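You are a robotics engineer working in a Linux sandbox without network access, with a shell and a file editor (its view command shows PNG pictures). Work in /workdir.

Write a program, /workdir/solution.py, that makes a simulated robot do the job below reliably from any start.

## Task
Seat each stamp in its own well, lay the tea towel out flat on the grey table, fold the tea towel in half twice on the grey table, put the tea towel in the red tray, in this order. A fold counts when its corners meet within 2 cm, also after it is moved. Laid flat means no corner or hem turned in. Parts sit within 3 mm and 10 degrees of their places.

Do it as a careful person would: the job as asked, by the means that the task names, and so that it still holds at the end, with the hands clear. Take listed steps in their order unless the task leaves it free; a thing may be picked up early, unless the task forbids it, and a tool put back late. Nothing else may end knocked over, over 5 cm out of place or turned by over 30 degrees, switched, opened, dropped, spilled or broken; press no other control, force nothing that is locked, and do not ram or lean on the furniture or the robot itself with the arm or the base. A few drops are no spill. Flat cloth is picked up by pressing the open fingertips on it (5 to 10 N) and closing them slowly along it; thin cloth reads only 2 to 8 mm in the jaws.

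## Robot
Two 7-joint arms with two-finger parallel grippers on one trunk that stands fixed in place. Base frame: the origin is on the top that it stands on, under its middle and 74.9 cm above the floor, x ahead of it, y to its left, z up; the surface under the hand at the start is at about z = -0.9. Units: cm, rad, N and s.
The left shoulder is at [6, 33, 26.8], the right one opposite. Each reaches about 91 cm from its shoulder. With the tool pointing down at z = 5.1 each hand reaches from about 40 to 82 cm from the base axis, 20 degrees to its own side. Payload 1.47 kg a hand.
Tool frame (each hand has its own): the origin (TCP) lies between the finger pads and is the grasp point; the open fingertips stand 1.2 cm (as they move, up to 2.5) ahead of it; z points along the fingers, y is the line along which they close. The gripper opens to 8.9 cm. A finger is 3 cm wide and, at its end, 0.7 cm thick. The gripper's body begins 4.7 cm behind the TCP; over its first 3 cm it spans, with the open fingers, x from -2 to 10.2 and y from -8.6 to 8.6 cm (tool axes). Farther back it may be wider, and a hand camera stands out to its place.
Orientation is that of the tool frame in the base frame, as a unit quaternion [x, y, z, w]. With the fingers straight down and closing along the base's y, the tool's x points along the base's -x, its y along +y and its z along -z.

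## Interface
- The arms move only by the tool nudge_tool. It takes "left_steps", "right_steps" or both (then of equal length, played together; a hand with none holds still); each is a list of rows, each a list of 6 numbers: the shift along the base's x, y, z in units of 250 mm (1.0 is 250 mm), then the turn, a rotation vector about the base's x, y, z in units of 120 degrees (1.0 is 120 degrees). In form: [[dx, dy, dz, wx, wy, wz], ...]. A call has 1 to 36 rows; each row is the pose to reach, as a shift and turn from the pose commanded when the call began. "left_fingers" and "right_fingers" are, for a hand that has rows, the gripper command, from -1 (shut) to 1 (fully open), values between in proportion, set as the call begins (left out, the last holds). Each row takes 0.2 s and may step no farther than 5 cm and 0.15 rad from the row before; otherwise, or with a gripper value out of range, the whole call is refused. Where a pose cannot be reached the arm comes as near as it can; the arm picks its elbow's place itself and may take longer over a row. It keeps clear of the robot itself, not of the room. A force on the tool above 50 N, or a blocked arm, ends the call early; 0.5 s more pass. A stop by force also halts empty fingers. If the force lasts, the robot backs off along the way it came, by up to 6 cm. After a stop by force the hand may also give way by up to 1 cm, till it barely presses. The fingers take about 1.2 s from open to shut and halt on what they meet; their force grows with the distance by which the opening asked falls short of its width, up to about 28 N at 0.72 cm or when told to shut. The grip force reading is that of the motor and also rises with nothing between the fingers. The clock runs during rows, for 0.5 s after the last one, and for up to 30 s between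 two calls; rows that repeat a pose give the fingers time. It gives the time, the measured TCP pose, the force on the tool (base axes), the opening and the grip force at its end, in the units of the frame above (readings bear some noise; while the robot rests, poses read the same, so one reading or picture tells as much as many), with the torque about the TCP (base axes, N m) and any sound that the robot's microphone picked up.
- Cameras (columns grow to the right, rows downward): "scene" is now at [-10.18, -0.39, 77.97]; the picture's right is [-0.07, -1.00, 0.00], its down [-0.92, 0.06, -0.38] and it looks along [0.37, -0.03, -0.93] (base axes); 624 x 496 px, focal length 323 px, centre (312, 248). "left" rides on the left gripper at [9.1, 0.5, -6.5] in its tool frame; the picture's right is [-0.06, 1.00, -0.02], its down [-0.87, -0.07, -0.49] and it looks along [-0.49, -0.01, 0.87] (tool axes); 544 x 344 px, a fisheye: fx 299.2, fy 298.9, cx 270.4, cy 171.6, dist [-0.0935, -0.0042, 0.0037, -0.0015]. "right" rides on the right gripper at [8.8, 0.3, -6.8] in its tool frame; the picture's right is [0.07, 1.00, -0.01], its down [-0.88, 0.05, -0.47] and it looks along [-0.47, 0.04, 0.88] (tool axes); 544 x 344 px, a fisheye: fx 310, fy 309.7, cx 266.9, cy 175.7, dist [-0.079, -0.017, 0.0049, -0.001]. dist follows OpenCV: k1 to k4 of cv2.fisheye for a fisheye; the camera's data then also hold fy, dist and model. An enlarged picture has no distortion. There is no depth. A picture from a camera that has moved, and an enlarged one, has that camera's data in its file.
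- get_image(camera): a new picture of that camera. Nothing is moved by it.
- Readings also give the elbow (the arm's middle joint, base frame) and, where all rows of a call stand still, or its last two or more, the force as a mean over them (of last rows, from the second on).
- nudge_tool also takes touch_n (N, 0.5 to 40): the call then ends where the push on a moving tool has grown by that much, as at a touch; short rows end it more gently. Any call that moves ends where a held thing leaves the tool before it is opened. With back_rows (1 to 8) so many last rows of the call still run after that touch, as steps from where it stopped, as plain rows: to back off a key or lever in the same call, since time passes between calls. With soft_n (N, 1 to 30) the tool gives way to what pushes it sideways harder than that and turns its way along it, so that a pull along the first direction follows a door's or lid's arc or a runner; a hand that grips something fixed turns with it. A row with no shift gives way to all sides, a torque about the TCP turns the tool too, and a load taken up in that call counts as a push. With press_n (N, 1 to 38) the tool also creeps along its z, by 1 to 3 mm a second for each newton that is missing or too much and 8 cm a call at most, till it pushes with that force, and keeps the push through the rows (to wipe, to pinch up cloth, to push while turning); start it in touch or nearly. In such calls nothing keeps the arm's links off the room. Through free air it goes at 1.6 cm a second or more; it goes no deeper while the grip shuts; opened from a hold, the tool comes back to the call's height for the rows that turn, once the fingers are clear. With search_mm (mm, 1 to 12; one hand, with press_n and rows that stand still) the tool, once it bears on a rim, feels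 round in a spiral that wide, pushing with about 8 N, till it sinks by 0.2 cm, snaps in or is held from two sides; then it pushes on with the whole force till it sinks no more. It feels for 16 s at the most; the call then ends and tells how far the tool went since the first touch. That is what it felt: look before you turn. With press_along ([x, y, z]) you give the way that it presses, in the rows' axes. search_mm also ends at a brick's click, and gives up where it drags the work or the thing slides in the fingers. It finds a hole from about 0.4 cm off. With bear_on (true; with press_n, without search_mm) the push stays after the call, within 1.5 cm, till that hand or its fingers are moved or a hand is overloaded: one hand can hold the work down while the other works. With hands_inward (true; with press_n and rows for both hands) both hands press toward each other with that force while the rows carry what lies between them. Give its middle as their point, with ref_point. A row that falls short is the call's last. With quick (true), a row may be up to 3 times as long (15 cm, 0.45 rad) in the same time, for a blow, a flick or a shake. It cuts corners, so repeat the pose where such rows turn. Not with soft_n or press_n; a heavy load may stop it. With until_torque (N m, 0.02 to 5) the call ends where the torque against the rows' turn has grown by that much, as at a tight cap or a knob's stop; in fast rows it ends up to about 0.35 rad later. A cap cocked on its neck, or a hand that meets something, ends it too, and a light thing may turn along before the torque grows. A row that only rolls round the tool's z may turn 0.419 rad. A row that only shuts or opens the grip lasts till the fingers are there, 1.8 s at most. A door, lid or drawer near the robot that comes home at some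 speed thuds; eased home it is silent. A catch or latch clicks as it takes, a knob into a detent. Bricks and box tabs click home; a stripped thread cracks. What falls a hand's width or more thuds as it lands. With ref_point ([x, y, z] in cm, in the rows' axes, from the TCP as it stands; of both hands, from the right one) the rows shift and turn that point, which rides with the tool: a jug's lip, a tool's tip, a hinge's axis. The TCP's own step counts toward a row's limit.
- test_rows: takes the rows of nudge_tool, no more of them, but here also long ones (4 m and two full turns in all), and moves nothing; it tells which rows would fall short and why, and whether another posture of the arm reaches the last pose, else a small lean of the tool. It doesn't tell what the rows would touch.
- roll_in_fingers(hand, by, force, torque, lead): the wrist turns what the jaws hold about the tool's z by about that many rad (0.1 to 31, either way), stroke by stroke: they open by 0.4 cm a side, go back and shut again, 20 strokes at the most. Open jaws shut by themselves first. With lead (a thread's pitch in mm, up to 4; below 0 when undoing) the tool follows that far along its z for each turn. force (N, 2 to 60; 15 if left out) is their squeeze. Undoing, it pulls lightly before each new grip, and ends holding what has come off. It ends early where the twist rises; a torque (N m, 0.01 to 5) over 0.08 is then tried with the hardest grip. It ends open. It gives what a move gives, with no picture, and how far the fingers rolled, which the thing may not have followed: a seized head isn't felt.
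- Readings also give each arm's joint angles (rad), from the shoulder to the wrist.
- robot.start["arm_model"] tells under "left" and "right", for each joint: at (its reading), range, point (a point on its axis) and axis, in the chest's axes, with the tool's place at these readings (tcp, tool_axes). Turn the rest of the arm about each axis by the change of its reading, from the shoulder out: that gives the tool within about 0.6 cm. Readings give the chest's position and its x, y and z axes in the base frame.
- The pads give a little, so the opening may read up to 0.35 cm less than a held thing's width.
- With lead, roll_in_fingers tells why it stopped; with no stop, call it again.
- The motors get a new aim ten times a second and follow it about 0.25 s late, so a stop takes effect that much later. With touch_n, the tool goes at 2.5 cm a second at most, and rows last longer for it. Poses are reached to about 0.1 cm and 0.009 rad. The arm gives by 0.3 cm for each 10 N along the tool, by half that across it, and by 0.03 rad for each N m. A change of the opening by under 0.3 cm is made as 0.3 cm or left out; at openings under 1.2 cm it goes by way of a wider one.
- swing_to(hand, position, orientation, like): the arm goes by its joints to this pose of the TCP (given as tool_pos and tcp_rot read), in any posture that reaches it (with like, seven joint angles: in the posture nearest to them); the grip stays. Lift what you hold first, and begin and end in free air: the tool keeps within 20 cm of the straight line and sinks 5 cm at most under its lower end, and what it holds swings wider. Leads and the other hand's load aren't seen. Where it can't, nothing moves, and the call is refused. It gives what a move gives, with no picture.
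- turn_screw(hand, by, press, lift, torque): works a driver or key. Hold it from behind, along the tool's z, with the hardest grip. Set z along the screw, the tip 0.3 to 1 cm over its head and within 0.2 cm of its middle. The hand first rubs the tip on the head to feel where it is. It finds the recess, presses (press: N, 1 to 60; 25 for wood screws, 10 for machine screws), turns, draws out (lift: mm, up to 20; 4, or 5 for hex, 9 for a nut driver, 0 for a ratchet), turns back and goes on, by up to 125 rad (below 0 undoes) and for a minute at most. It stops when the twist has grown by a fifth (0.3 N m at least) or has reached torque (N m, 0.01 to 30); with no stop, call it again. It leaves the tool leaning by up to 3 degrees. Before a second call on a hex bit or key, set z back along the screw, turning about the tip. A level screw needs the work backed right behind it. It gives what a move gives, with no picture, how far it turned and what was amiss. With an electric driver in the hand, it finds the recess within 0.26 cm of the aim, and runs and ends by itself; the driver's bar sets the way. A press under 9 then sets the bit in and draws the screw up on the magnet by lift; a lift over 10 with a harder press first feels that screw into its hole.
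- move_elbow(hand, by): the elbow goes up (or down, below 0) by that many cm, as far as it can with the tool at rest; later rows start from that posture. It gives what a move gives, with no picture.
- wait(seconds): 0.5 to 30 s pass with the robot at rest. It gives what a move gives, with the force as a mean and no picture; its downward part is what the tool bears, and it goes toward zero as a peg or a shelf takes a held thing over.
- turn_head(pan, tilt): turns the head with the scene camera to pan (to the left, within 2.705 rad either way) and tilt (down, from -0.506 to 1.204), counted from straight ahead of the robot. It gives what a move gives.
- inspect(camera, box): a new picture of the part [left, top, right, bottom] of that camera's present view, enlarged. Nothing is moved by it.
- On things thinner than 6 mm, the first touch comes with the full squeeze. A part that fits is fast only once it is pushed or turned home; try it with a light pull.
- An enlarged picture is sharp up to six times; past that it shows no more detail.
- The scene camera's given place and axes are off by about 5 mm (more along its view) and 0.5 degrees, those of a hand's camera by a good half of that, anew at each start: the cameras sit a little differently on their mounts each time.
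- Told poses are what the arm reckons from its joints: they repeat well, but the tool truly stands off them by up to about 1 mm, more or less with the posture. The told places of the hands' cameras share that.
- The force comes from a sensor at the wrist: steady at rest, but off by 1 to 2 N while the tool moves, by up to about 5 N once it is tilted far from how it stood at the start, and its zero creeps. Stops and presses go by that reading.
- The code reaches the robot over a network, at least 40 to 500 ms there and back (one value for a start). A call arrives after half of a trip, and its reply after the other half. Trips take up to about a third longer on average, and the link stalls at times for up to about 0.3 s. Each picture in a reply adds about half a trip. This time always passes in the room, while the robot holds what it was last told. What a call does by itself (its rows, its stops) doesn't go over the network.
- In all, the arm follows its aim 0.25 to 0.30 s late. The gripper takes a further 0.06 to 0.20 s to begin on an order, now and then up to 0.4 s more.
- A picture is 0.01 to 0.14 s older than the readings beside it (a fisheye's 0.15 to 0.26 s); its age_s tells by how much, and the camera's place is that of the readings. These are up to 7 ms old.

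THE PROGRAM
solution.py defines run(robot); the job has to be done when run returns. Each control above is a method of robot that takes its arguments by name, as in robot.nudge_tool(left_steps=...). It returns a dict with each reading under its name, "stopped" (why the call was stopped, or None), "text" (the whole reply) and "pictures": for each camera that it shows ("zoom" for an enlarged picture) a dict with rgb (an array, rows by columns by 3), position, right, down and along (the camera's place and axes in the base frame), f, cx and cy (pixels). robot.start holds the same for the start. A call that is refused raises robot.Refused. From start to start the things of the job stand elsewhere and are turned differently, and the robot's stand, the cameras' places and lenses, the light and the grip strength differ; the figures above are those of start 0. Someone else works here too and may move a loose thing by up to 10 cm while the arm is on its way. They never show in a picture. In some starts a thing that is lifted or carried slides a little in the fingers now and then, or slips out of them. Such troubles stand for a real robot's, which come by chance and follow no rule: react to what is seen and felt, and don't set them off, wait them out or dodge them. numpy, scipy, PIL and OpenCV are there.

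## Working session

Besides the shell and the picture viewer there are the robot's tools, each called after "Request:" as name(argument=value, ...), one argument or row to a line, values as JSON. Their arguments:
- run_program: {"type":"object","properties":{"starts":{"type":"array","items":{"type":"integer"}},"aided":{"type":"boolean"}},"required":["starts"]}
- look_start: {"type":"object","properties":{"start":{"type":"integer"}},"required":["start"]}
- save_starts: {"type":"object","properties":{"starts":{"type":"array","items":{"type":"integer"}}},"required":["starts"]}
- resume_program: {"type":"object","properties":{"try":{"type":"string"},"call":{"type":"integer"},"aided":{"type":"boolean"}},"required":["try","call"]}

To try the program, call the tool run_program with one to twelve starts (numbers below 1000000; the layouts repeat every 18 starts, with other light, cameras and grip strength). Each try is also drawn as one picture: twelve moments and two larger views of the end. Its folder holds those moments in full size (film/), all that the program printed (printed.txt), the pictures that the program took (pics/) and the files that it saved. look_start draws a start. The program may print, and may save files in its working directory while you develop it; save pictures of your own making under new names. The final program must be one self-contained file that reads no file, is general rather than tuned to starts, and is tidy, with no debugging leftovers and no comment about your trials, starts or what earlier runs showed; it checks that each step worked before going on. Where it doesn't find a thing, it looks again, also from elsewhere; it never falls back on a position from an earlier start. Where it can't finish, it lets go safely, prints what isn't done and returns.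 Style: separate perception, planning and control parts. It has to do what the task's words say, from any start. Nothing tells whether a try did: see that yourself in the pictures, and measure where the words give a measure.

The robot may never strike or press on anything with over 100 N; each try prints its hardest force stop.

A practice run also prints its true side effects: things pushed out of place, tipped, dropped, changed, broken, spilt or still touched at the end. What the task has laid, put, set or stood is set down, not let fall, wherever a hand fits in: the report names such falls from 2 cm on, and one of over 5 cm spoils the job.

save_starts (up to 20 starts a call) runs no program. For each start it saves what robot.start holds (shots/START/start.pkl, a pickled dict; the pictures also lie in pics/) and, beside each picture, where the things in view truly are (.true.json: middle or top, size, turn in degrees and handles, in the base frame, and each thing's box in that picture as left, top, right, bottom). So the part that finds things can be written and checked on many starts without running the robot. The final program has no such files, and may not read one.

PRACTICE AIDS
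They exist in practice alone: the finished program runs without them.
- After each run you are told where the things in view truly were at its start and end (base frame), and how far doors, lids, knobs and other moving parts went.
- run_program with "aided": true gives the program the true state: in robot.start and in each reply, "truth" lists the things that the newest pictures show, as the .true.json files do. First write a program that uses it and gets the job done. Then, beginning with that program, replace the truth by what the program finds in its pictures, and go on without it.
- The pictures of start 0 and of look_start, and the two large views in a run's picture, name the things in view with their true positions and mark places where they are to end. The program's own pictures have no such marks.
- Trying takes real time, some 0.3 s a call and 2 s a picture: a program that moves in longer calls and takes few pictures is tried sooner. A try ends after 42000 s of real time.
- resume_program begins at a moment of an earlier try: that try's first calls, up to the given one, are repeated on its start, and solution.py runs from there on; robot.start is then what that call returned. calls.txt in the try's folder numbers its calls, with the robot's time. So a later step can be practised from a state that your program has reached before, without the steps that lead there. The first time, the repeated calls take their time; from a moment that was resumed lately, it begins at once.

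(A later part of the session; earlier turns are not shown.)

```bash
cd /workdir && cat src/b_see.py src/d_towel.py
```

```text
# ======================================================================================
# Perception: cameras
# ======================================================================================

class View:
    """A picture with its camera, a pinhole or a fisheye."""

    def __init__(self, picture):
        self.rgb = np.asarray(picture["rgb"])
        self.position = np.array(picture["position"], float)
        self.axes = np.array([picture["right"], picture["down"], picture["along"]], float)
        self.focal = np.array([picture["f"], picture.get("fy", picture["f"])], float)
        self.centre = np.array([picture["cx"], picture["cy"]], float)
        self.dist = picture["dist"] if picture.get("model") == "fisheye" else None

    def corrected(self, error):
        """The same picture from a camera shifted and turned by error, in its own axes."""
        view = copy(self)
        view.position = self.position + error[:3] @ self.axes
        view.axes = Rotation.from_rotvec(error[3:]).as_matrix() @ self.axes
        return view

    def project(self, points):
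        q = (np.asarray(points, float) - self.position) @ self.axes.T
        if self.dist is None:
            return q[..., :2] / np.maximum(q[..., 2:], 1e-3) * self.focal + self.centre
        angle = np.arctan2(norm(q[..., :2]), q[..., 2])
        bent = angle * (1 + sum(k * np.minimum(angle, 1.2) ** (2 * i + 2) for i, k in enumerate(self.dist)))
        return unit(q[..., :2]) * bent[..., None] * self.focal + self.centre

    def shows(self, points, margin=2):
        pixels = self.project(points)
        return ((pixels > margin) & (pixels < np.array(self.rgb.shape[1::-1]) - 1 - margin)).all(-1)

    def slide(self, points, z):
        """Where the lines of sight through the points meet the height z."""
        sight = np.asarray(points, float) - self.position
        return self.position + sight * (z - self.position[2]) / sight[..., 2:]


class Cameras:
    """Takes enlarged pictures of places given in the base frame."""

    def __init__(self, arms):
        self.arms = arms
        self.whole = {}
        self.errors = {}      # how each camera is off on its mount, once that is measured
        self.greys = {}       # the table's colour as each camera sees it
        for name in ("scene",) + HANDS:
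            view = self.whole[name] = View(arms.call("get_image", camera=name)["pictures"][name])
            if name in HANDS:
                view.position = (view.position - arms.position(name)) @ arms.axes(name)
                view.axes = view.axes @ arms.axes(name)

    def look(self, name, centre, reach):
        """A picture of all within reach (one figure, or one each for x and y) of centre."""
        self.arms.call("wait", seconds=0.5)       # pictures lag, so the arm must have settled
        points = centre + at(direction(np.linspace(0, 2 * np.pi, 17)) * reach, 0.0)
        if name in HANDS:
            points = (points - self.arms.position(name)) @ self.arms.axes(name)
        whole = self.whole[name]
        pixels, size = whole.project(points), np.array(whole.rgb.shape[1::-1])
        low = np.clip(pixels.min(0), 0, size - 40)
        high = np.clip(pixels.max(0), low + 40, size)
        box = [int(v) for v in (*low, *high)]
        view = View(self.arms.call("inspect", camera=name, box=box)["pictures"]["zoom"])
        return view.corrected(self.errors.get(name, np.zeros(6)))

    def plan(self, name, centre, reach, cell):
        """The same as a plan. Wide views renew the table's colour, close ones rely on it."""
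        plan = Plan(self.look(name, centre, reach), centre, reach, cell, self.greys.get(name), cell > 0.06)
        self.greys.setdefault(name, plan.grey)
        return plan


class Plan:
    """A picture laid onto a level plane: rows run along x, columns along y.

    yellow and red are colour ratios counted from the table's grey, so that shade and the
    camera's cast drop out.
    """

    def __init__(self, view, centre, reach, cell, grey=None, renew=True):
        self.view, self.cell, self.z = view, cell, centre[2]
        self.low, high = centre[:2] - reach, centre[:2] + reach
        ticks = [np.arange(self.low[i], high[i], cell) for i in (0, 1)]
        self.xy = np.stack(np.meshgrid(*ticks, indexing="ij"), -1)
        points = at(self.xy, self.z)
        pixels = view.project(points).astype(np.float32)
        smooth = cv2.GaussianBlur(view.rgb.astype(np.float32), (0, 0), 0.6)
        self.rgb = cv2.remap(smooth, pixels[..., 0], pixels[..., 1], cv2.INTER_LINEAR)
        self.light = self.rgb.max(-1)
        self.shown = view.shows(points)
        self.seen = self.shown & (self.light > 45)
        yellow, red = chroma(self.rgb)
        self.grey = self._commonest_grey(yellow, red, grey) if renew or grey is None else grey
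        self.yellow, self.red = yellow - self.grey[0], red - self.grey[1]

    def _commonest_grey(self, yellow, red, expected):
        pale = self.seen & (np.abs(yellow) < 0.4) & (np.abs(red) < 0.25) & (self.light < 250)
        if expected is not None:
            pale &= np.abs(yellow - expected[0]) < 0.022
        if pale.sum() < 200:
            return expected or (0.0, 0.0)
        counts, edges = np.histogram(yellow[pale], 160, (-0.4, 0.4))
        peak = edges[ndi.gaussian_filter1d(counts.astype(float), 1).argmax()] + 0.0025
        near = pale & (np.abs(yellow - peak) < 0.015)
        return np.median(yellow[near]), np.median(red[near])

    def sample(self, image, points):
        index = (np.asarray(points)[..., :2] - self.low) / self.cell
        values = ndi.map_coordinates(image.astype(np.float32), index.reshape(-1, 2).T, order=1)
        return values.reshape(index.shape[:-1])

    def grown(self, mask, by):
        """The mask widened by that many cm, or narrowed if below 0."""
        if by < 0:
            return ~self.grown(~mask, -by)
        away = cv2.distanceTransform((~mask).astype(np.uint8), cv2.DIST_L2, 5)
        return away <= max(1.0, by / self.cell)

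    def opened(self, mask, by):
        return self.grown(self.grown(mask, -by), by)

    def closed(self, mask, by):
        return self.grown(self.grown(mask, by), -by)

    def area(self, mask):
        return mask.sum() * self.cell ** 2

    def outline(self, mask, spacing=0.1):
        """The anticlockwise outline of the mask's largest part."""
        contours = cv2.findContours(mask.astype(np.uint8), cv2.RETR_EXTERNAL, cv2.CHAIN_APPROX_NONE)[0]
        line = max(contours, key=cv2.contourArea)[:, 0, ::-1] * self.cell + self.low
        line = ndi.gaussian_filter1d(line, 1.0, axis=0, mode="wrap")
        return resampled(line if cross(line, np.roll(line, -1, 0)).sum() > 0 else line[::-1], spacing)

    def parts(self, mask, least, most=np.inf):
        """The mask's connected parts whose area lies between these bounds."""
        labels = ndi.label(mask)[0]
        areas = np.bincount(labels.ravel()) * self.cell ** 2
        return [labels == i for i in range(1, len(areas)) if least < areas[i] < most]

    def blurred(self, image, by):
        return cv2.GaussianBlur(image.astype(np.float32), (0, 0), by / self.cell)


def chroma(rgb):
    log = np.log(rgb + 4.0)
    return (log[..., 0] + log[..., 1]) / 2 - log[..., 2], log[..., 0] - log[..., 1]


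def resampled(loop, spacing):
    loop = np.vstack([loop, loop[:1]])
    along = np.r_[0, np.cumsum(norm(np.diff(loop, axis=0)))]
    ticks = np.arange(0, along[-1], spacing)
    return np.c_[np.interp(ticks, along, loop[:, 0]), np.interp(ticks, along, loop[:, 1])]


def largest(mask, weight=None):
    labels, count = ndi.label(mask)
    if count == 0:
        return mask
    return labels == 1 + np.argmax(ndi.sum(mask if weight is None else weight, labels, range(1, count + 1)))


def hull(mask):
    if not mask.any():
        return mask
    corners = cv2.convexHull(np.argwhere(mask)[:, ::-1].astype(np.int32))
    return cv2.fillConvexPoly(np.zeros(mask.shape, np.uint8), corners, 1) > 0


class Box(namedtuple("Box", "centre size yaw")):
    """A level rectangle; size[0] is its extent along yaw, which lies within 45 degrees of x."""

    @classmethod
    def around(cls, points):
        centre, size, degrees = cv2.minAreaRect(np.asarray(points, np.float32))
        swapped = round(degrees / 90) % 2
        return cls(np.array(centre), np.array(size[::-1] if swapped else size),
                   np.radians(degrees - 90 * round(degrees / 90)))

    def point(self, ahead, left):
        """The point at those fractions (-1 to 1) of the half extents."""
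        return self.centre + turned(self.size / 2 * (ahead, left), self.yaw)

    def corners(self):
        return np.array([self.point(*f) for f in ((1, 1), (-1, 1), (-1, -1), (1, -1))])

    def depth(self, points):
        """How far the points lie inside."""
        return (self.size / 2 - np.abs(turned(np.asarray(points)[..., :2] - self.centre, -self.yaw))).min(-1)

    def edge(self, ahead):
        """The far (1) or near (-1) edge, with the inside as its positive side."""
        return Line(self.point(ahead, 0), -ahead * direction(self.yaw))


# ======================================================================================
# Perception: table and tray
# ======================================================================================

TABLE_DEPTH = 79.0
TRAY_HEIGHT = 2.9


def bare_table(plan):
    grey = plan.seen & (np.abs(plan.yellow) < 0.03) & (np.abs(plan.red) < 0.04)
    return largest(plan.opened(plan.closed(grey, plan.cell), 0.6))


def find_table(plan):
    """The table's top, from its far edge and its ends."""
    bare = bare_table(plan)
    rim = plan.xy[bare & (np.cumsum(bare[::-1], 0)[::-1] == 1)]
    yaws = np.arange(-0.3, 0.3, 0.002)
    depths = direction(yaws) @ rim.T
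    middles = np.median(depths, 1)
    best = np.exp(-((depths - middles[:, None]) / 0.4) ** 2).sum(1).argmax()
    right, left = np.percentile(turned(plan.xy[bare], -yaws[best])[:, 1], (0.1, 99.9))
    centre = turned((middles[best] - TABLE_DEPTH / 2, (left + right) / 2), yaws[best])
    return Box(centre, np.array([TABLE_DEPTH, left - right]), yaws[best])


def tray_mask(plan):
    broad = plan.opened(plan.red > 0.45, 3.0)
    return plan.grown(broad, 1.6) & (plan.red > 0.3)


def find_tray(plan):
    """The tray's outline, or None: where both its floor and its rim can be."""
    red = largest(tray_mask(plan))
    red &= plan.sample(red, plan.view.slide(at(plan.xy, plan.z + TRAY_HEIGHT), plan.z)) > 0.5
    if plan.area(red) < 300:
        return None
    box = Box.around(plan.xy[red])
    return box if 19.5 < box.size.min() < 28 and 25 < box.size.max() < 34 else None


# ======================================================================================
# Perception: the towel
# ======================================================================================

TOWEL_LENGTH, TOWEL_WIDTH = 42.5, 31.0


def towel_mask(plan, allowed):
    """The cream cloth with its coloured print, told from the grey by tint and brightness."""
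    allowed = allowed & plan.seen
    cream = plan.opened(allowed & (plan.yellow > 0.04) & (plan.yellow < 0.25) & (np.abs(plan.red) < 0.1), 0.4)
    if not cream.any():
        return cream
    tint = np.hypot(np.where(plan.yellow > 0, plan.yellow, 0.4 * plan.yellow), 0.6 * plan.red)
    bright = np.log(plan.rgb.mean(-1) + 4)
    bare = plan.closed(allowed & (tint < 0.025) & (plan.light < 248), plan.cell) & ~plan.grown(cream, 2.5)

    def spread(image):
        small = cv2.resize(image.astype(np.float32), None, fx=plan.cell, fy=plan.cell, interpolation=cv2.INTER_AREA)
        return cv2.GaussianBlur(small, (0, 0), 5)

    usual = bright[bare].mean() if bare.any() else bright.max()
    ground = cv2.resize((spread(bright * bare) + 1e-4 * usual) / (spread(bare) + 1e-4), bright.shape[::-1])
    score = tint / 0.045 + np.clip((bright - ground - 0.04) / 0.12, -0.3, 0.75) + 0.5 * (plan.light > 250)
    mask = plan.closed(plan.opened(allowed & (score > 1), plan.cell), 0.25)
    return ndi.binary_fill_holes(largest(mask, cream))


class Corner(namedtuple("Corner", "tip short long score")):
    """A point of the towel's outline, the ways along its two hems, and how true a corner it is."""

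    @property
    def outward(self):
        return -unit(self.short + self.long)

    @property
    def hand(self):
        """The hand on whose side it lies once its short hem is the one nearest to the robot."""
        return "left" if cross(self.short, self.long) > 0 else "right"


def stripe_score(plan, tip, short, long):
    """Likeness (up to 1) to the two red stripes that run beside a short hem."""
    depth, along = np.arange(0.4, 4.4, 0.1), np.arange(0.4, 2.5, 0.3)[:, None]
    red = np.clip(plan.sample(plan.red, tip + short * along[..., None] + long * depth[:, None]), 0, 0.6)
    red, best = red - red.mean(), 0.0
    for shift in np.arange(-0.4, 0.41, 0.1):
        for scale in (0.85, 0.93, 1.0):
            for slope in (-0.2, -0.1, 0.0, 0.1, 0.2):
                x = (depth - shift - slope * (along - 0.8)) / scale
                model = np.exp(-((x - 1.95) / 0.27) ** 2) + np.exp(-((x - 3.12) / 0.27) ** 2)
                best = max(best, (model * red).mean() / model.std() / (red.std() + 0.01))
    return best


def find_corners(plan, outline):
    ahead, behind = np.roll(outline, -20, 0) - outline, np.roll(outline, 20, 0) - outline
    angle = np.arctan2(cross(ahead, behind), (ahead * behind).sum(1)) % (2 * np.pi)
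    corners = []
    for i in np.flatnonzero((angle == ndi.minimum_filter1d(angle, 41, mode="wrap")) & (angle < 2.25)):
        tip, hems = outline[i], []
        for way in (1, -1):
            points = outline[(i + way * np.arange(4, 36)) % len(outline)]
            middle = points.mean(0)
            along = np.linalg.svd(points - middle)[2][0]
            hems.append((middle, along * np.sign(along @ (middle - tip))))
        sharp = meeting(*hems, tip)
        tip = sharp if norm(sharp - tip) < 0.7 else tip
        either = [Corner(tip, a, b, stripe_score(plan, tip, a, b)) for (_, a), (_, b) in (hems, hems[::-1])]
        corners.append(max(either, key=lambda c: c.score))
    return corners


class Sheet(namedtuple("Sheet", "corners gaps dent")):
    """The towel lying flat or folded.

    corners are where its straightened edges meet: far left, near left, near right, far right.
    gaps tell how far the cloth stays short of each, dent how far an edge strays from its line.
    """

    def point(self, ahead, left):
        """The point at those fractions (-1 to 1) of the way from the middle to the edges."""
        weights = [(1 + ahead * a) * (1 + left * b) / 4 for a, b in ((1, 1), (-1, 1), (-1, -1), (1, -1))]
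        return weights @ self.corners

    @property
    def sides(self):
        """The lengths of the left, near, right and far edge."""
        return norm(self.corners - np.roll(self.corners, -1, 0))

    @property
    def size(self):
        return self.sides.reshape(2, 2).mean(0)

    @property
    def skew(self):
        """By how much the diagonal from the far left corner is the longer one."""
        return norm(self.corners[0] - self.corners[2]) - norm(self.corners[1] - self.corners[3])


def fit_sheet(outline):
    corners = Box.around(outline).corners()
    for _ in range(2):
        marks = [norm(outline - corner).argmin() for corner in corners]
        lines, dent = [], 0.0
        for first, last in zip(marks, np.roll(marks, -1)):
            points = outline[(first + np.int32(np.linspace(0.1, 0.9, 100) * ((last - first) % len(outline)))) % len(outline)]
            along, middle = cv2.fitLine(points.astype(np.float32), cv2.DIST_HUBER, 0.3, 0.01, 0.001).reshape(2, 2)
            lines.append((middle, along))
            dent = max(dent, np.abs(cross(points - middle, along)).max())
        corners = np.array([meeting(lines[i - 1], lines[i], corners[i]) for i in range(4)])
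    return Sheet(corners, norm(outline - corners[:, None]).min(1), dent)


def meeting(one, other, otherwise):
    """Where two lines, each a point and a direction, cross if they do so clearly."""
    (p, u), (q, v) = one, other
    return p + u * cross(q - p, v) / cross(u, v) if abs(cross(u, v)) > 0.3 else otherwise
```

```bash
cd /workdir && cat src/g_plan.py src/i_towel.py
```

```text
def open_hem(corners):
    """The two corners of a short hem that lies open and faces the robot, or None."""
    true = [corner for corner in corners if corner.score > 0.7 and corner.long[0] > 0.3]
    hems = [(a, b) for a in true for b in true
            if (a.hand, b.hand) == HANDS and 20 < (b.tip - a.tip) @ a.short and norm(b.tip - a.tip) < TOWEL_WIDTH + 3]
    return max(hems, key=lambda hem: hem[0].score + hem[1].score, default=None)


def loose_end(outline, corners, held):
    """The end of the trailing towel that lies farthest from the hand that holds it."""
    tip = outline[norm(outline - held[:2]).argmax()]
    true = [corner for corner in corners if corner.score > 0.8 and norm(corner.tip - tip) < 5]
    inward = unit(outline[norm(outline - tip) < 6].mean(0) - tip)
    return max(true, key=lambda corner: corner.score, default=Corner(tip, turned(inward, 0.7), turned(inward, -0.7), 0.0))


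def partner(corners, hand, held):
    """The free corner that shares its short hem with the one in the hand, or None."""
    fitting = [corner for corner in corners
               if corner.score > 0.82 and corner.hand != hand and 10 < norm(corner.tip - held[:2]) < TOWEL_WIDTH]
    return min(fitting, key=lambda corner: norm(corner.tip - held[:2]), default=None)


def mirror_line(these, those):
    """The middle and the heading of the fold that brings these corners nearest to those, on its right."""
    middle = (these.mean(0) + those.mean(0)) / 2
    product = (((these - middle) @ (1, 1j)) * ((those - middle) @ (1, 1j))).sum()
    rough = heading(those.mean(0) - these.mean(0)) + np.pi / 2
    return middle, rough + wrap(np.angle(product) / 2 - rough, np.pi)


# ======================================================================================
# The job: the tray and the towel
# ======================================================================================

PINCH_OPENING = 4.5
CORNER_INSET = 3.15   # a corner is pinched this far in from its tip
EDGE_INSET = 2.1


class Tray:
    """Slides the tray out of the towel's way and back, with the left hand."""

    HAND = "left"

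    def __init__(self, bench):
        self.bench, self.arms = bench, bench.arms
        self.home = None

    def find(self):
        self.bench.park()
        for camera, target in (("scene", (42, 30)), (self.HAND, (42, 36)), (self.HAND, (42, 20))):
            target = self.bench.over(target, 0)
            if camera in HANDS:
                self.arms.move({camera: viewpoint(camera, target, 46, 0.36)}, opening=FULL_OPENING)
            box = find_tray(self.bench.cameras.plan(camera, target, np.array([27, 34]), 0.2))
            if box:
                return box
        raise Setback("the tray was not found")

    def make_room(self, up_to):
        self.home = self.find()
        lacking = up_to - self.home.corners()[:, 1].min()
        self._slide(self.home._replace(centre=self.home.centre + (0, max(lacking, 0))), self.home)

    def put_back(self):
        return self._slide(self.home, self.find())

    def _slide(self, goal, box):
        """Take the tray by its right wall and slide it to the goal. Gives where it then stands."""
        arms, hand, over = self.arms, self.HAND, self.bench.over
        for _ in range(4):
            if norm(goal.corners() - box.corners()).max() < 2:
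                return box
            with suppress(Setback):
                arms.move({hand: [Pose(over(box.point(0, -0.97), z), box.yaw) for z in (12, 6.5)]}, opening=5)
                if not arms.shift([hand], -2.6 * UP, step=0.5, touch_n=5):
                    arms.stay([hand], 0)
                    arms.go(hand, over(goal._replace(size=box.size).point(0, -0.97), 3.9), goal.yaw, step=2)
            arms.stay([hand], 4)
            arms.shift([hand], 10 * UP)
            box = self.find()
        raise Setback("the tray does not slide")


class Towel:
    """Ways to see and to handle the towel, in a lane between the board and the tray."""

    def __init__(self, bench):
        self.bench, self.arms, self.cameras, self.over = bench, bench.arms, bench.cameras, bench.over
        self.lane = max(bench.board.corners()[:, 1].max() + TOWEL_WIDTH / 2 + 4, 0.0)
        self.edge = min(bench.table.edge(1).x_at(self.lane + side * TOWEL_WIDTH / 2) for side in (-1, 1))

    def outline(self, plan):
        allowed = (self.bench.table.depth(plan.xy) > 1) & (self.bench.board.depth(plan.xy) < 0.5)
        mask = towel_mask(plan, allowed & ~plan.grown(tray_mask(plan), 0.45))
        if plan.area(mask) < 8:
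            raise Setback("the towel is not in sight")
        return plan.outline(mask)

    def look(self, camera="scene"):
        plan = self.cameras.plan(camera, self.over((37, self.lane + 2), 0), np.array([29, 31]), 0.125)
        outline = self.outline(plan)
        return outline, find_corners(plan, outline)

    def measure(self, middle):
        """See the flat or folded towel from straight above, with the camera that was calibrated."""
        self.bench.park(["left"])
        target = self.over(middle, 0.2)
        self.arms.move({"right": viewpoint("right", target, 48, 0.36, np.pi / 2, (0, 0.36))}, opening=FULL_OPENING)
        return fit_sheet(self.outline(self.cameras.plan("right", target, np.array([27, 23]), 0.1)))

    def pair(self, middle, height, span, across=np.pi / 2, yaws=(0.0, 0.0), lean=(0.0, 0.0)):
        """Poses for both hands; across is the heading from the right to the left one, and yaws count from it."""
        return {hand: Pose(self.over(middle + SIDE[hand] * span / 2 * direction(across), height), across + yaw, lean)
                for hand, yaw in zip(HANDS, yaws)}

    def through(self, *pairs, **options):
        return self.arms.move({hand: [pair[hand] for pair in pairs] for hand in HANDS}, **options)

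    def holds(self, hand):
        return hand in self.arms.gripping and self.arms.opening(hand) > 0.04

    def check(self, hands=HANDS):
        if not all(self.holds(hand) for hand in hands):
            raise Setback("the towel is not in the fingers")

    def carry(self, *pairs, step=3.0):
        self.through(*pairs, step=step)
        self.check()

    def pinch(self, hands):
        """Press the open fingertips on the cloth, close them along it and lift. Tells whether it is held."""
        arms = self.arms
        arms.stay(hands, rows=3, press_n=10)
        arms.stay(hands, 1.25, press_n=10)
        arms.stay(hands, 0.5)
        with suppress(Setback):
            arms.shift(hands, 0.3 * UP, opening=0)
            arms.stay(hands, 0, rows=2)
            arms.shift(hands, 1.5 * UP, step=1)
        return all(self.holds(hand) for hand in hands)

    def unpinch(self, hands):
        """Open the fingers while they press, which draws the pinched ridge flat again."""
        self.arms.stay(hands, rows=2, press_n=5)
        self.arms.stay(hands, 3.0, press_n=5)
        self.arms.stay(hands, 6.0, rows=2, press_n=5)

    def set_down(self, hand):
        """Lay what the hand holds down in the lane."""
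        place = np.clip(self.arms.position(hand)[:2], (22, self.lane - 13), (self.edge - 10, self.lane + 13))
        with suppress(Setback):
            self.arms.go(hand, self.over(place, 4.0), step=3)
            self.unpinch([hand])
        self.arms.stay([hand], 6.0)
        self.arms.shift([hand], 10 * UP, step=3)

    def let_go(self):
        """Put down whatever is held and park the hands."""
        for hand in sorted(HANDS, key=self.holds):
            if self.holds(hand):
                self.set_down(hand)
            else:
                self.arms.stay([hand], PINCH_OPENING)
                self.arms.shift([hand], max(0.0, 14 - self.arms.position(hand)[2]) * UP)
            self.bench.park([hand])


class Spreading(Towel):
    """Lays the towel out flat: by the two corners of a short hem it is drawn over the table's edge."""

    def run(self):
        """Gives the flat towel's outline."""
        for _ in range(6):
            with suppress(Setback):
                self._take_short_hem()
                self._lay_down(self._stretch())
                return self._smooth()
            self.let_go()
        raise Setback("the towel does not lie flat")

    def _abreast(self, x, height, span, inward, lean=0.0):
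        """Both hands on either side of the lane, their cameras turned inward by that angle."""
        yaws = (-np.pi / 2 - inward, -np.pi / 2 + inward)
        return self.pair(np.array([x, self.lane]), height, span, yaws=yaws, lean=(lean, 0.0))

    def _take_short_hem(self):
        outline, corners = self.look()
        hem = open_hem(corners)
        if hem and cv2.contourArea(outline.astype(np.float32)) > 0.65 * TOWEL_LENGTH * TOWEL_WIDTH:
            for corner in hem:
                self._take(corner.hand, corner)
            return
        first = max(corners, key=lambda corner: min(corner.score, 0.88) - 0.001 * corner.tip[0],
                    default=loose_end(outline, [], np.array([self.edge, self.lane])))
        hand = first.hand
        self._take(hand, first)
        for _ in range(2):
            self._trail(hand)
            if first.score < 0.75:
                break
            self._fan_out(hand)
            second = partner(self.look()[1], hand, self.arms.position(hand))
            if second:
                self._take(OTHER[hand], second)
                return
        raise Setback("no short hem was found")

    def _take(self, hand, corner, inset=CORNER_INSET):
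        """Look at the corner from close by and pinch it."""
        def pose(height):
            return Pose(self.over(corner.tip - inset * corner.outward, height), heading(-corner.outward))

        for _ in range(3):
            self.arms.move({hand: pose(13)}, opening=PINCH_OPENING)
            if corner.score > 0.7:
                plan = self.cameras.plan(hand, self.over(corner.tip, 0.1), 10, 0.08)
                near = [seen for seen in find_corners(plan, self.outline(plan)) if norm(seen.tip - corner.tip) < 2.5]
                if not near:
                    raise Setback("the corner has moved")
                corner = max(near, key=lambda seen: seen.score)
            self.arms.move({hand: pose(3.1)}, step=3)
            if self.pinch([hand]):
                return
        raise Setback("the towel cannot be pinched")

    def _trail(self, hand):
        """Let the towel hang from its corner and trail it along the lane."""
        side = SIDE[hand]
        self.arms.move({hand: [Pose(self.over((26, self.lane), 25)),
                               Pose(self.over((18, self.lane - 4 * side), 55), -2.0 * side)]}, step=4)
        self.arms.stay([hand], rows=3)
        self.check([hand])
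        self.arms.go(hand, self.over((58, self.lane + 12 * side), 22), -2.2 * side, step=3)
        self.check([hand])

    def _fan_out(self, hand):
        """Lift the far end too and drag the towel broadside on, so that its free corners trail."""
        other = OTHER[hand]
        self._take(other, loose_end(*self.look(), self.arms.position(hand)), inset=5.0)
        span = min(self.arms.span() + 1, 42)
        self._bring_abreast(34, 38, np.pi / 2, -0.2)
        self.carry(self._abreast(25, 38, span, np.pi / 2, -0.45))
        self.arms.stay(HANDS, rows=3)
        self.carry(self._abreast(36, 26, span, np.pi / 2, -0.3), self._abreast(self.edge - 4, 12, span, np.pi / 2), step=2.5)
        self.set_down(other)
        self.bench.park([other])

    def _bring_abreast(self, x, height, inward, lean=0.0):
        """Raise both hands and swing them round to the sides of the lane."""
        self.arms.move({hand: Pose(self.over(self.arms.position(hand), 16)) for hand in HANDS}, step=3.5)
        left, right = (self.arms.position(hand)[:2] for hand in HANDS)
        span, middle = max(norm(left - right), 22), ((left + right) / 2 + (x + 8, self.lane)) / 2
        across = np.pi / 2 + wrap(heading(left - right) - np.pi / 2) / 2
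        halfway = self.pair(middle, (16 + height) / 2, span, across, (-np.pi / 2 - inward, -np.pi / 2 + inward))
        self.carry(halfway, self._abreast(x, height, span, inward, lean), step=3.5)

    def _stretch(self):
        """Draw the held hem taut, which also tells whether it is a short one."""
        self._bring_abreast(46, 45, 0.6)
        taut = self.through(self._abreast(46, 45, TOWEL_WIDTH + 1, 0.6), step=0.3, touch_n=2.5)
        self.check()
        if not taut or self.arms.span() < TOWEL_WIDTH - 7:
            raise Setback("this is not a short hem")
        return self.arms.span() - 0.7

    def _lay_down(self, span):
        def hold(x, height, lean=0.0):
            return self._abreast(x, height, span, np.pi / 4, lean)

        end = self.edge - TOWEL_LENGTH
        self.carry(hold(self.edge + 1, 44, 0.3), hold(self.edge + 1, 38, 0.3), step=2)
        self.carry(hold(end + 13, 11), hold(end - 1.5, 6), hold(end + 0.5, 3.2), step=2.2)
        self.unpinch(HANDS)
        self.arms.shift(HANDS, np.array([-2.0, 0, 0]), step=0.5, press_n=4)
        self.arms.shift(HANDS, 6 * UP, step=3)
        self.through(self._abreast(34, 20, 34, 0.0))

    def _smooth(self):
        """Stroke the wrinkles out, pull the towel square, and see that nothing is turned in."""
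        sheet = self.measure((self.edge - TOWEL_LENGTH / 2 - 3.5, self.lane))
        if np.abs(sheet.size / (TOWEL_LENGTH, TOWEL_WIDTH) - 1).max() > 0.15:
            raise Setback("the towel did not open")
        for ahead in (0.86, 0.3, -0.3, -0.86):
            self._pull(sheet.point(ahead, 0.88), sheet.point(ahead, -0.88), 1.3)
        for attempt in range(4):
            self.through(self._abreast(36, 16, 36, 0.0))
            sheet = self.measure(sheet.point(0, 0))
            if abs(sheet.skew) < 0.9 or attempt == 3:
                break
            ahead = -0.88 * np.sign(sheet.skew)
            self._pull(sheet.point(ahead, 0.86), sheet.point(-ahead, -0.86), 0.3 + 0.3 * abs(sheet.skew))
        if sheet.gaps.max() > 3 or sheet.dent > 2:
            raise Setback("a corner or a hem is turned in")
        return sheet

    def _pull(self, left, right, by):
        """Press the fingertips on two points of the towel and slide them apart."""
        arms, points = self.arms, dict(zip(HANDS, (left, right)))
        arms.move({hand: [Pose(self.over(points[hand], z), -0.3 * SIDE[hand]) for z in (6.5, 3.0)] for hand in HANDS},
                  step=3.5, opening=1.5)
        arms.stay(HANDS, rows=2, press_n=4)
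        arms.move({hand: arms.shifted(hand, at(SIDE[hand] * by * unit(left - right), 0)) for hand in HANDS},
                  step=0.4, press_n=4)
        arms.shift(HANDS, 4 * UP)


class Folding(Towel):
    """Folds the towel: it is lifted by both ends of the fold's line and laid down with its halves together."""

    def first_fold(self, flat):
        middle, across = mirror_line(flat.corners[[1, 2]], flat.corners[[0, 3]])
        span = flat.size[1] - 2 * EDGE_INSET
        self._pinch_line(middle, span, across, (0.0, 0.0), 3.1)
        self.carry(self.pair(middle, 26, span, across), self.pair(np.array([38, self.lane - 16]), 26, span, 0.0))
        self.arms.stay(HANDS, rows=3)
        way = ((-14, 22.5), (-5, 18), (10, 4.5), (11.5, 3.3))
        self.carry(*[self.pair(np.array([38, self.lane + y]), z, span, 0.0) for y, z in way], step=2)
        self.arms.stay(HANDS, 3.0)
        self.arms.shift(HANDS, np.array([0, 3.0, 0]), step=1)
        self.arms.shift(HANDS, 9 * UP)
        return self.measure((38, self.lane + 3))

    def second_fold(self, half):
        middle, across = mirror_line(half.corners[[1, 2]], half.corners[[0, 3]])
        span, back_to_back = 17.0, (0.0, -np.pi)
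        middle = middle + (0.3, 0.0)
        self._pinch_line(middle, span, across, back_to_back, 3.3)
        start = np.array([50, self.lane - 6])
        self.carry(self.pair(middle, 20, span, across, back_to_back), self.pair(start, 20, span, yaws=back_to_back))
        way = ((2, 17), (9, 13.5), (19, 4.8), (20.5, 3.6))
        self.carry(*[self.pair(start - (x, 0), z, span, yaws=back_to_back) for x, z in way], step=2)
        self.arms.stay(HANDS, 2.5)
        self.arms.shift(HANDS, 9 * UP, step=2)
        return self.measure(start - (14, 0))

    def _pinch_line(self, middle, span, across, yaws, height):
        self.through(self.pair(middle, 14, span + 6, across, yaws), opening=PINCH_OPENING)
        self.through(*[self.pair(middle, z, span, across, yaws) for z in (6, height)], step=3)
        self.pinch(HANDS)
        self.check()

    def put_in(self, tray, packet):
        """Take the packet by its standing fold and lay it along the tray."""
        arms, hand = self.arms, "left"
        along = packet.corners[2] - packet.corners[1]
        grip = packet.point(-1, 0) + 1.3 * turned(unit(along), np.pi / 2)
        arms.move({hand: [Pose(self.over(grip, z), heading(along)) for z in (12, 3.7)]}, opening=PINCH_OPENING)
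        arms.stay([hand], 0)
        self.check([hand])
        arms.move({hand: [Pose(self.over(grip + (x, 0), z)) for x, z in ((4, 12), (12, 22))]}, step=3)
        end = min(7.3, tray.size[1] / 2 - 3.6)
        way = [Pose(self.over(tray.centre + turned((0, y - end), tray.yaw), z), tray.yaw)
               for y, z in ((15.5, 22), (14, 17.4), (8.5, 13.9), (1.5, 5.2), (0, 4.0))]
        arms.move({hand: way[0]}, step=3)
        self.check([hand])
        arms.move({hand: way[1:]}, step=2)
        arms.stay([hand], 2.3)
        arms.shift([hand], 9 * UP, step=2)
        self.bench.park()
```

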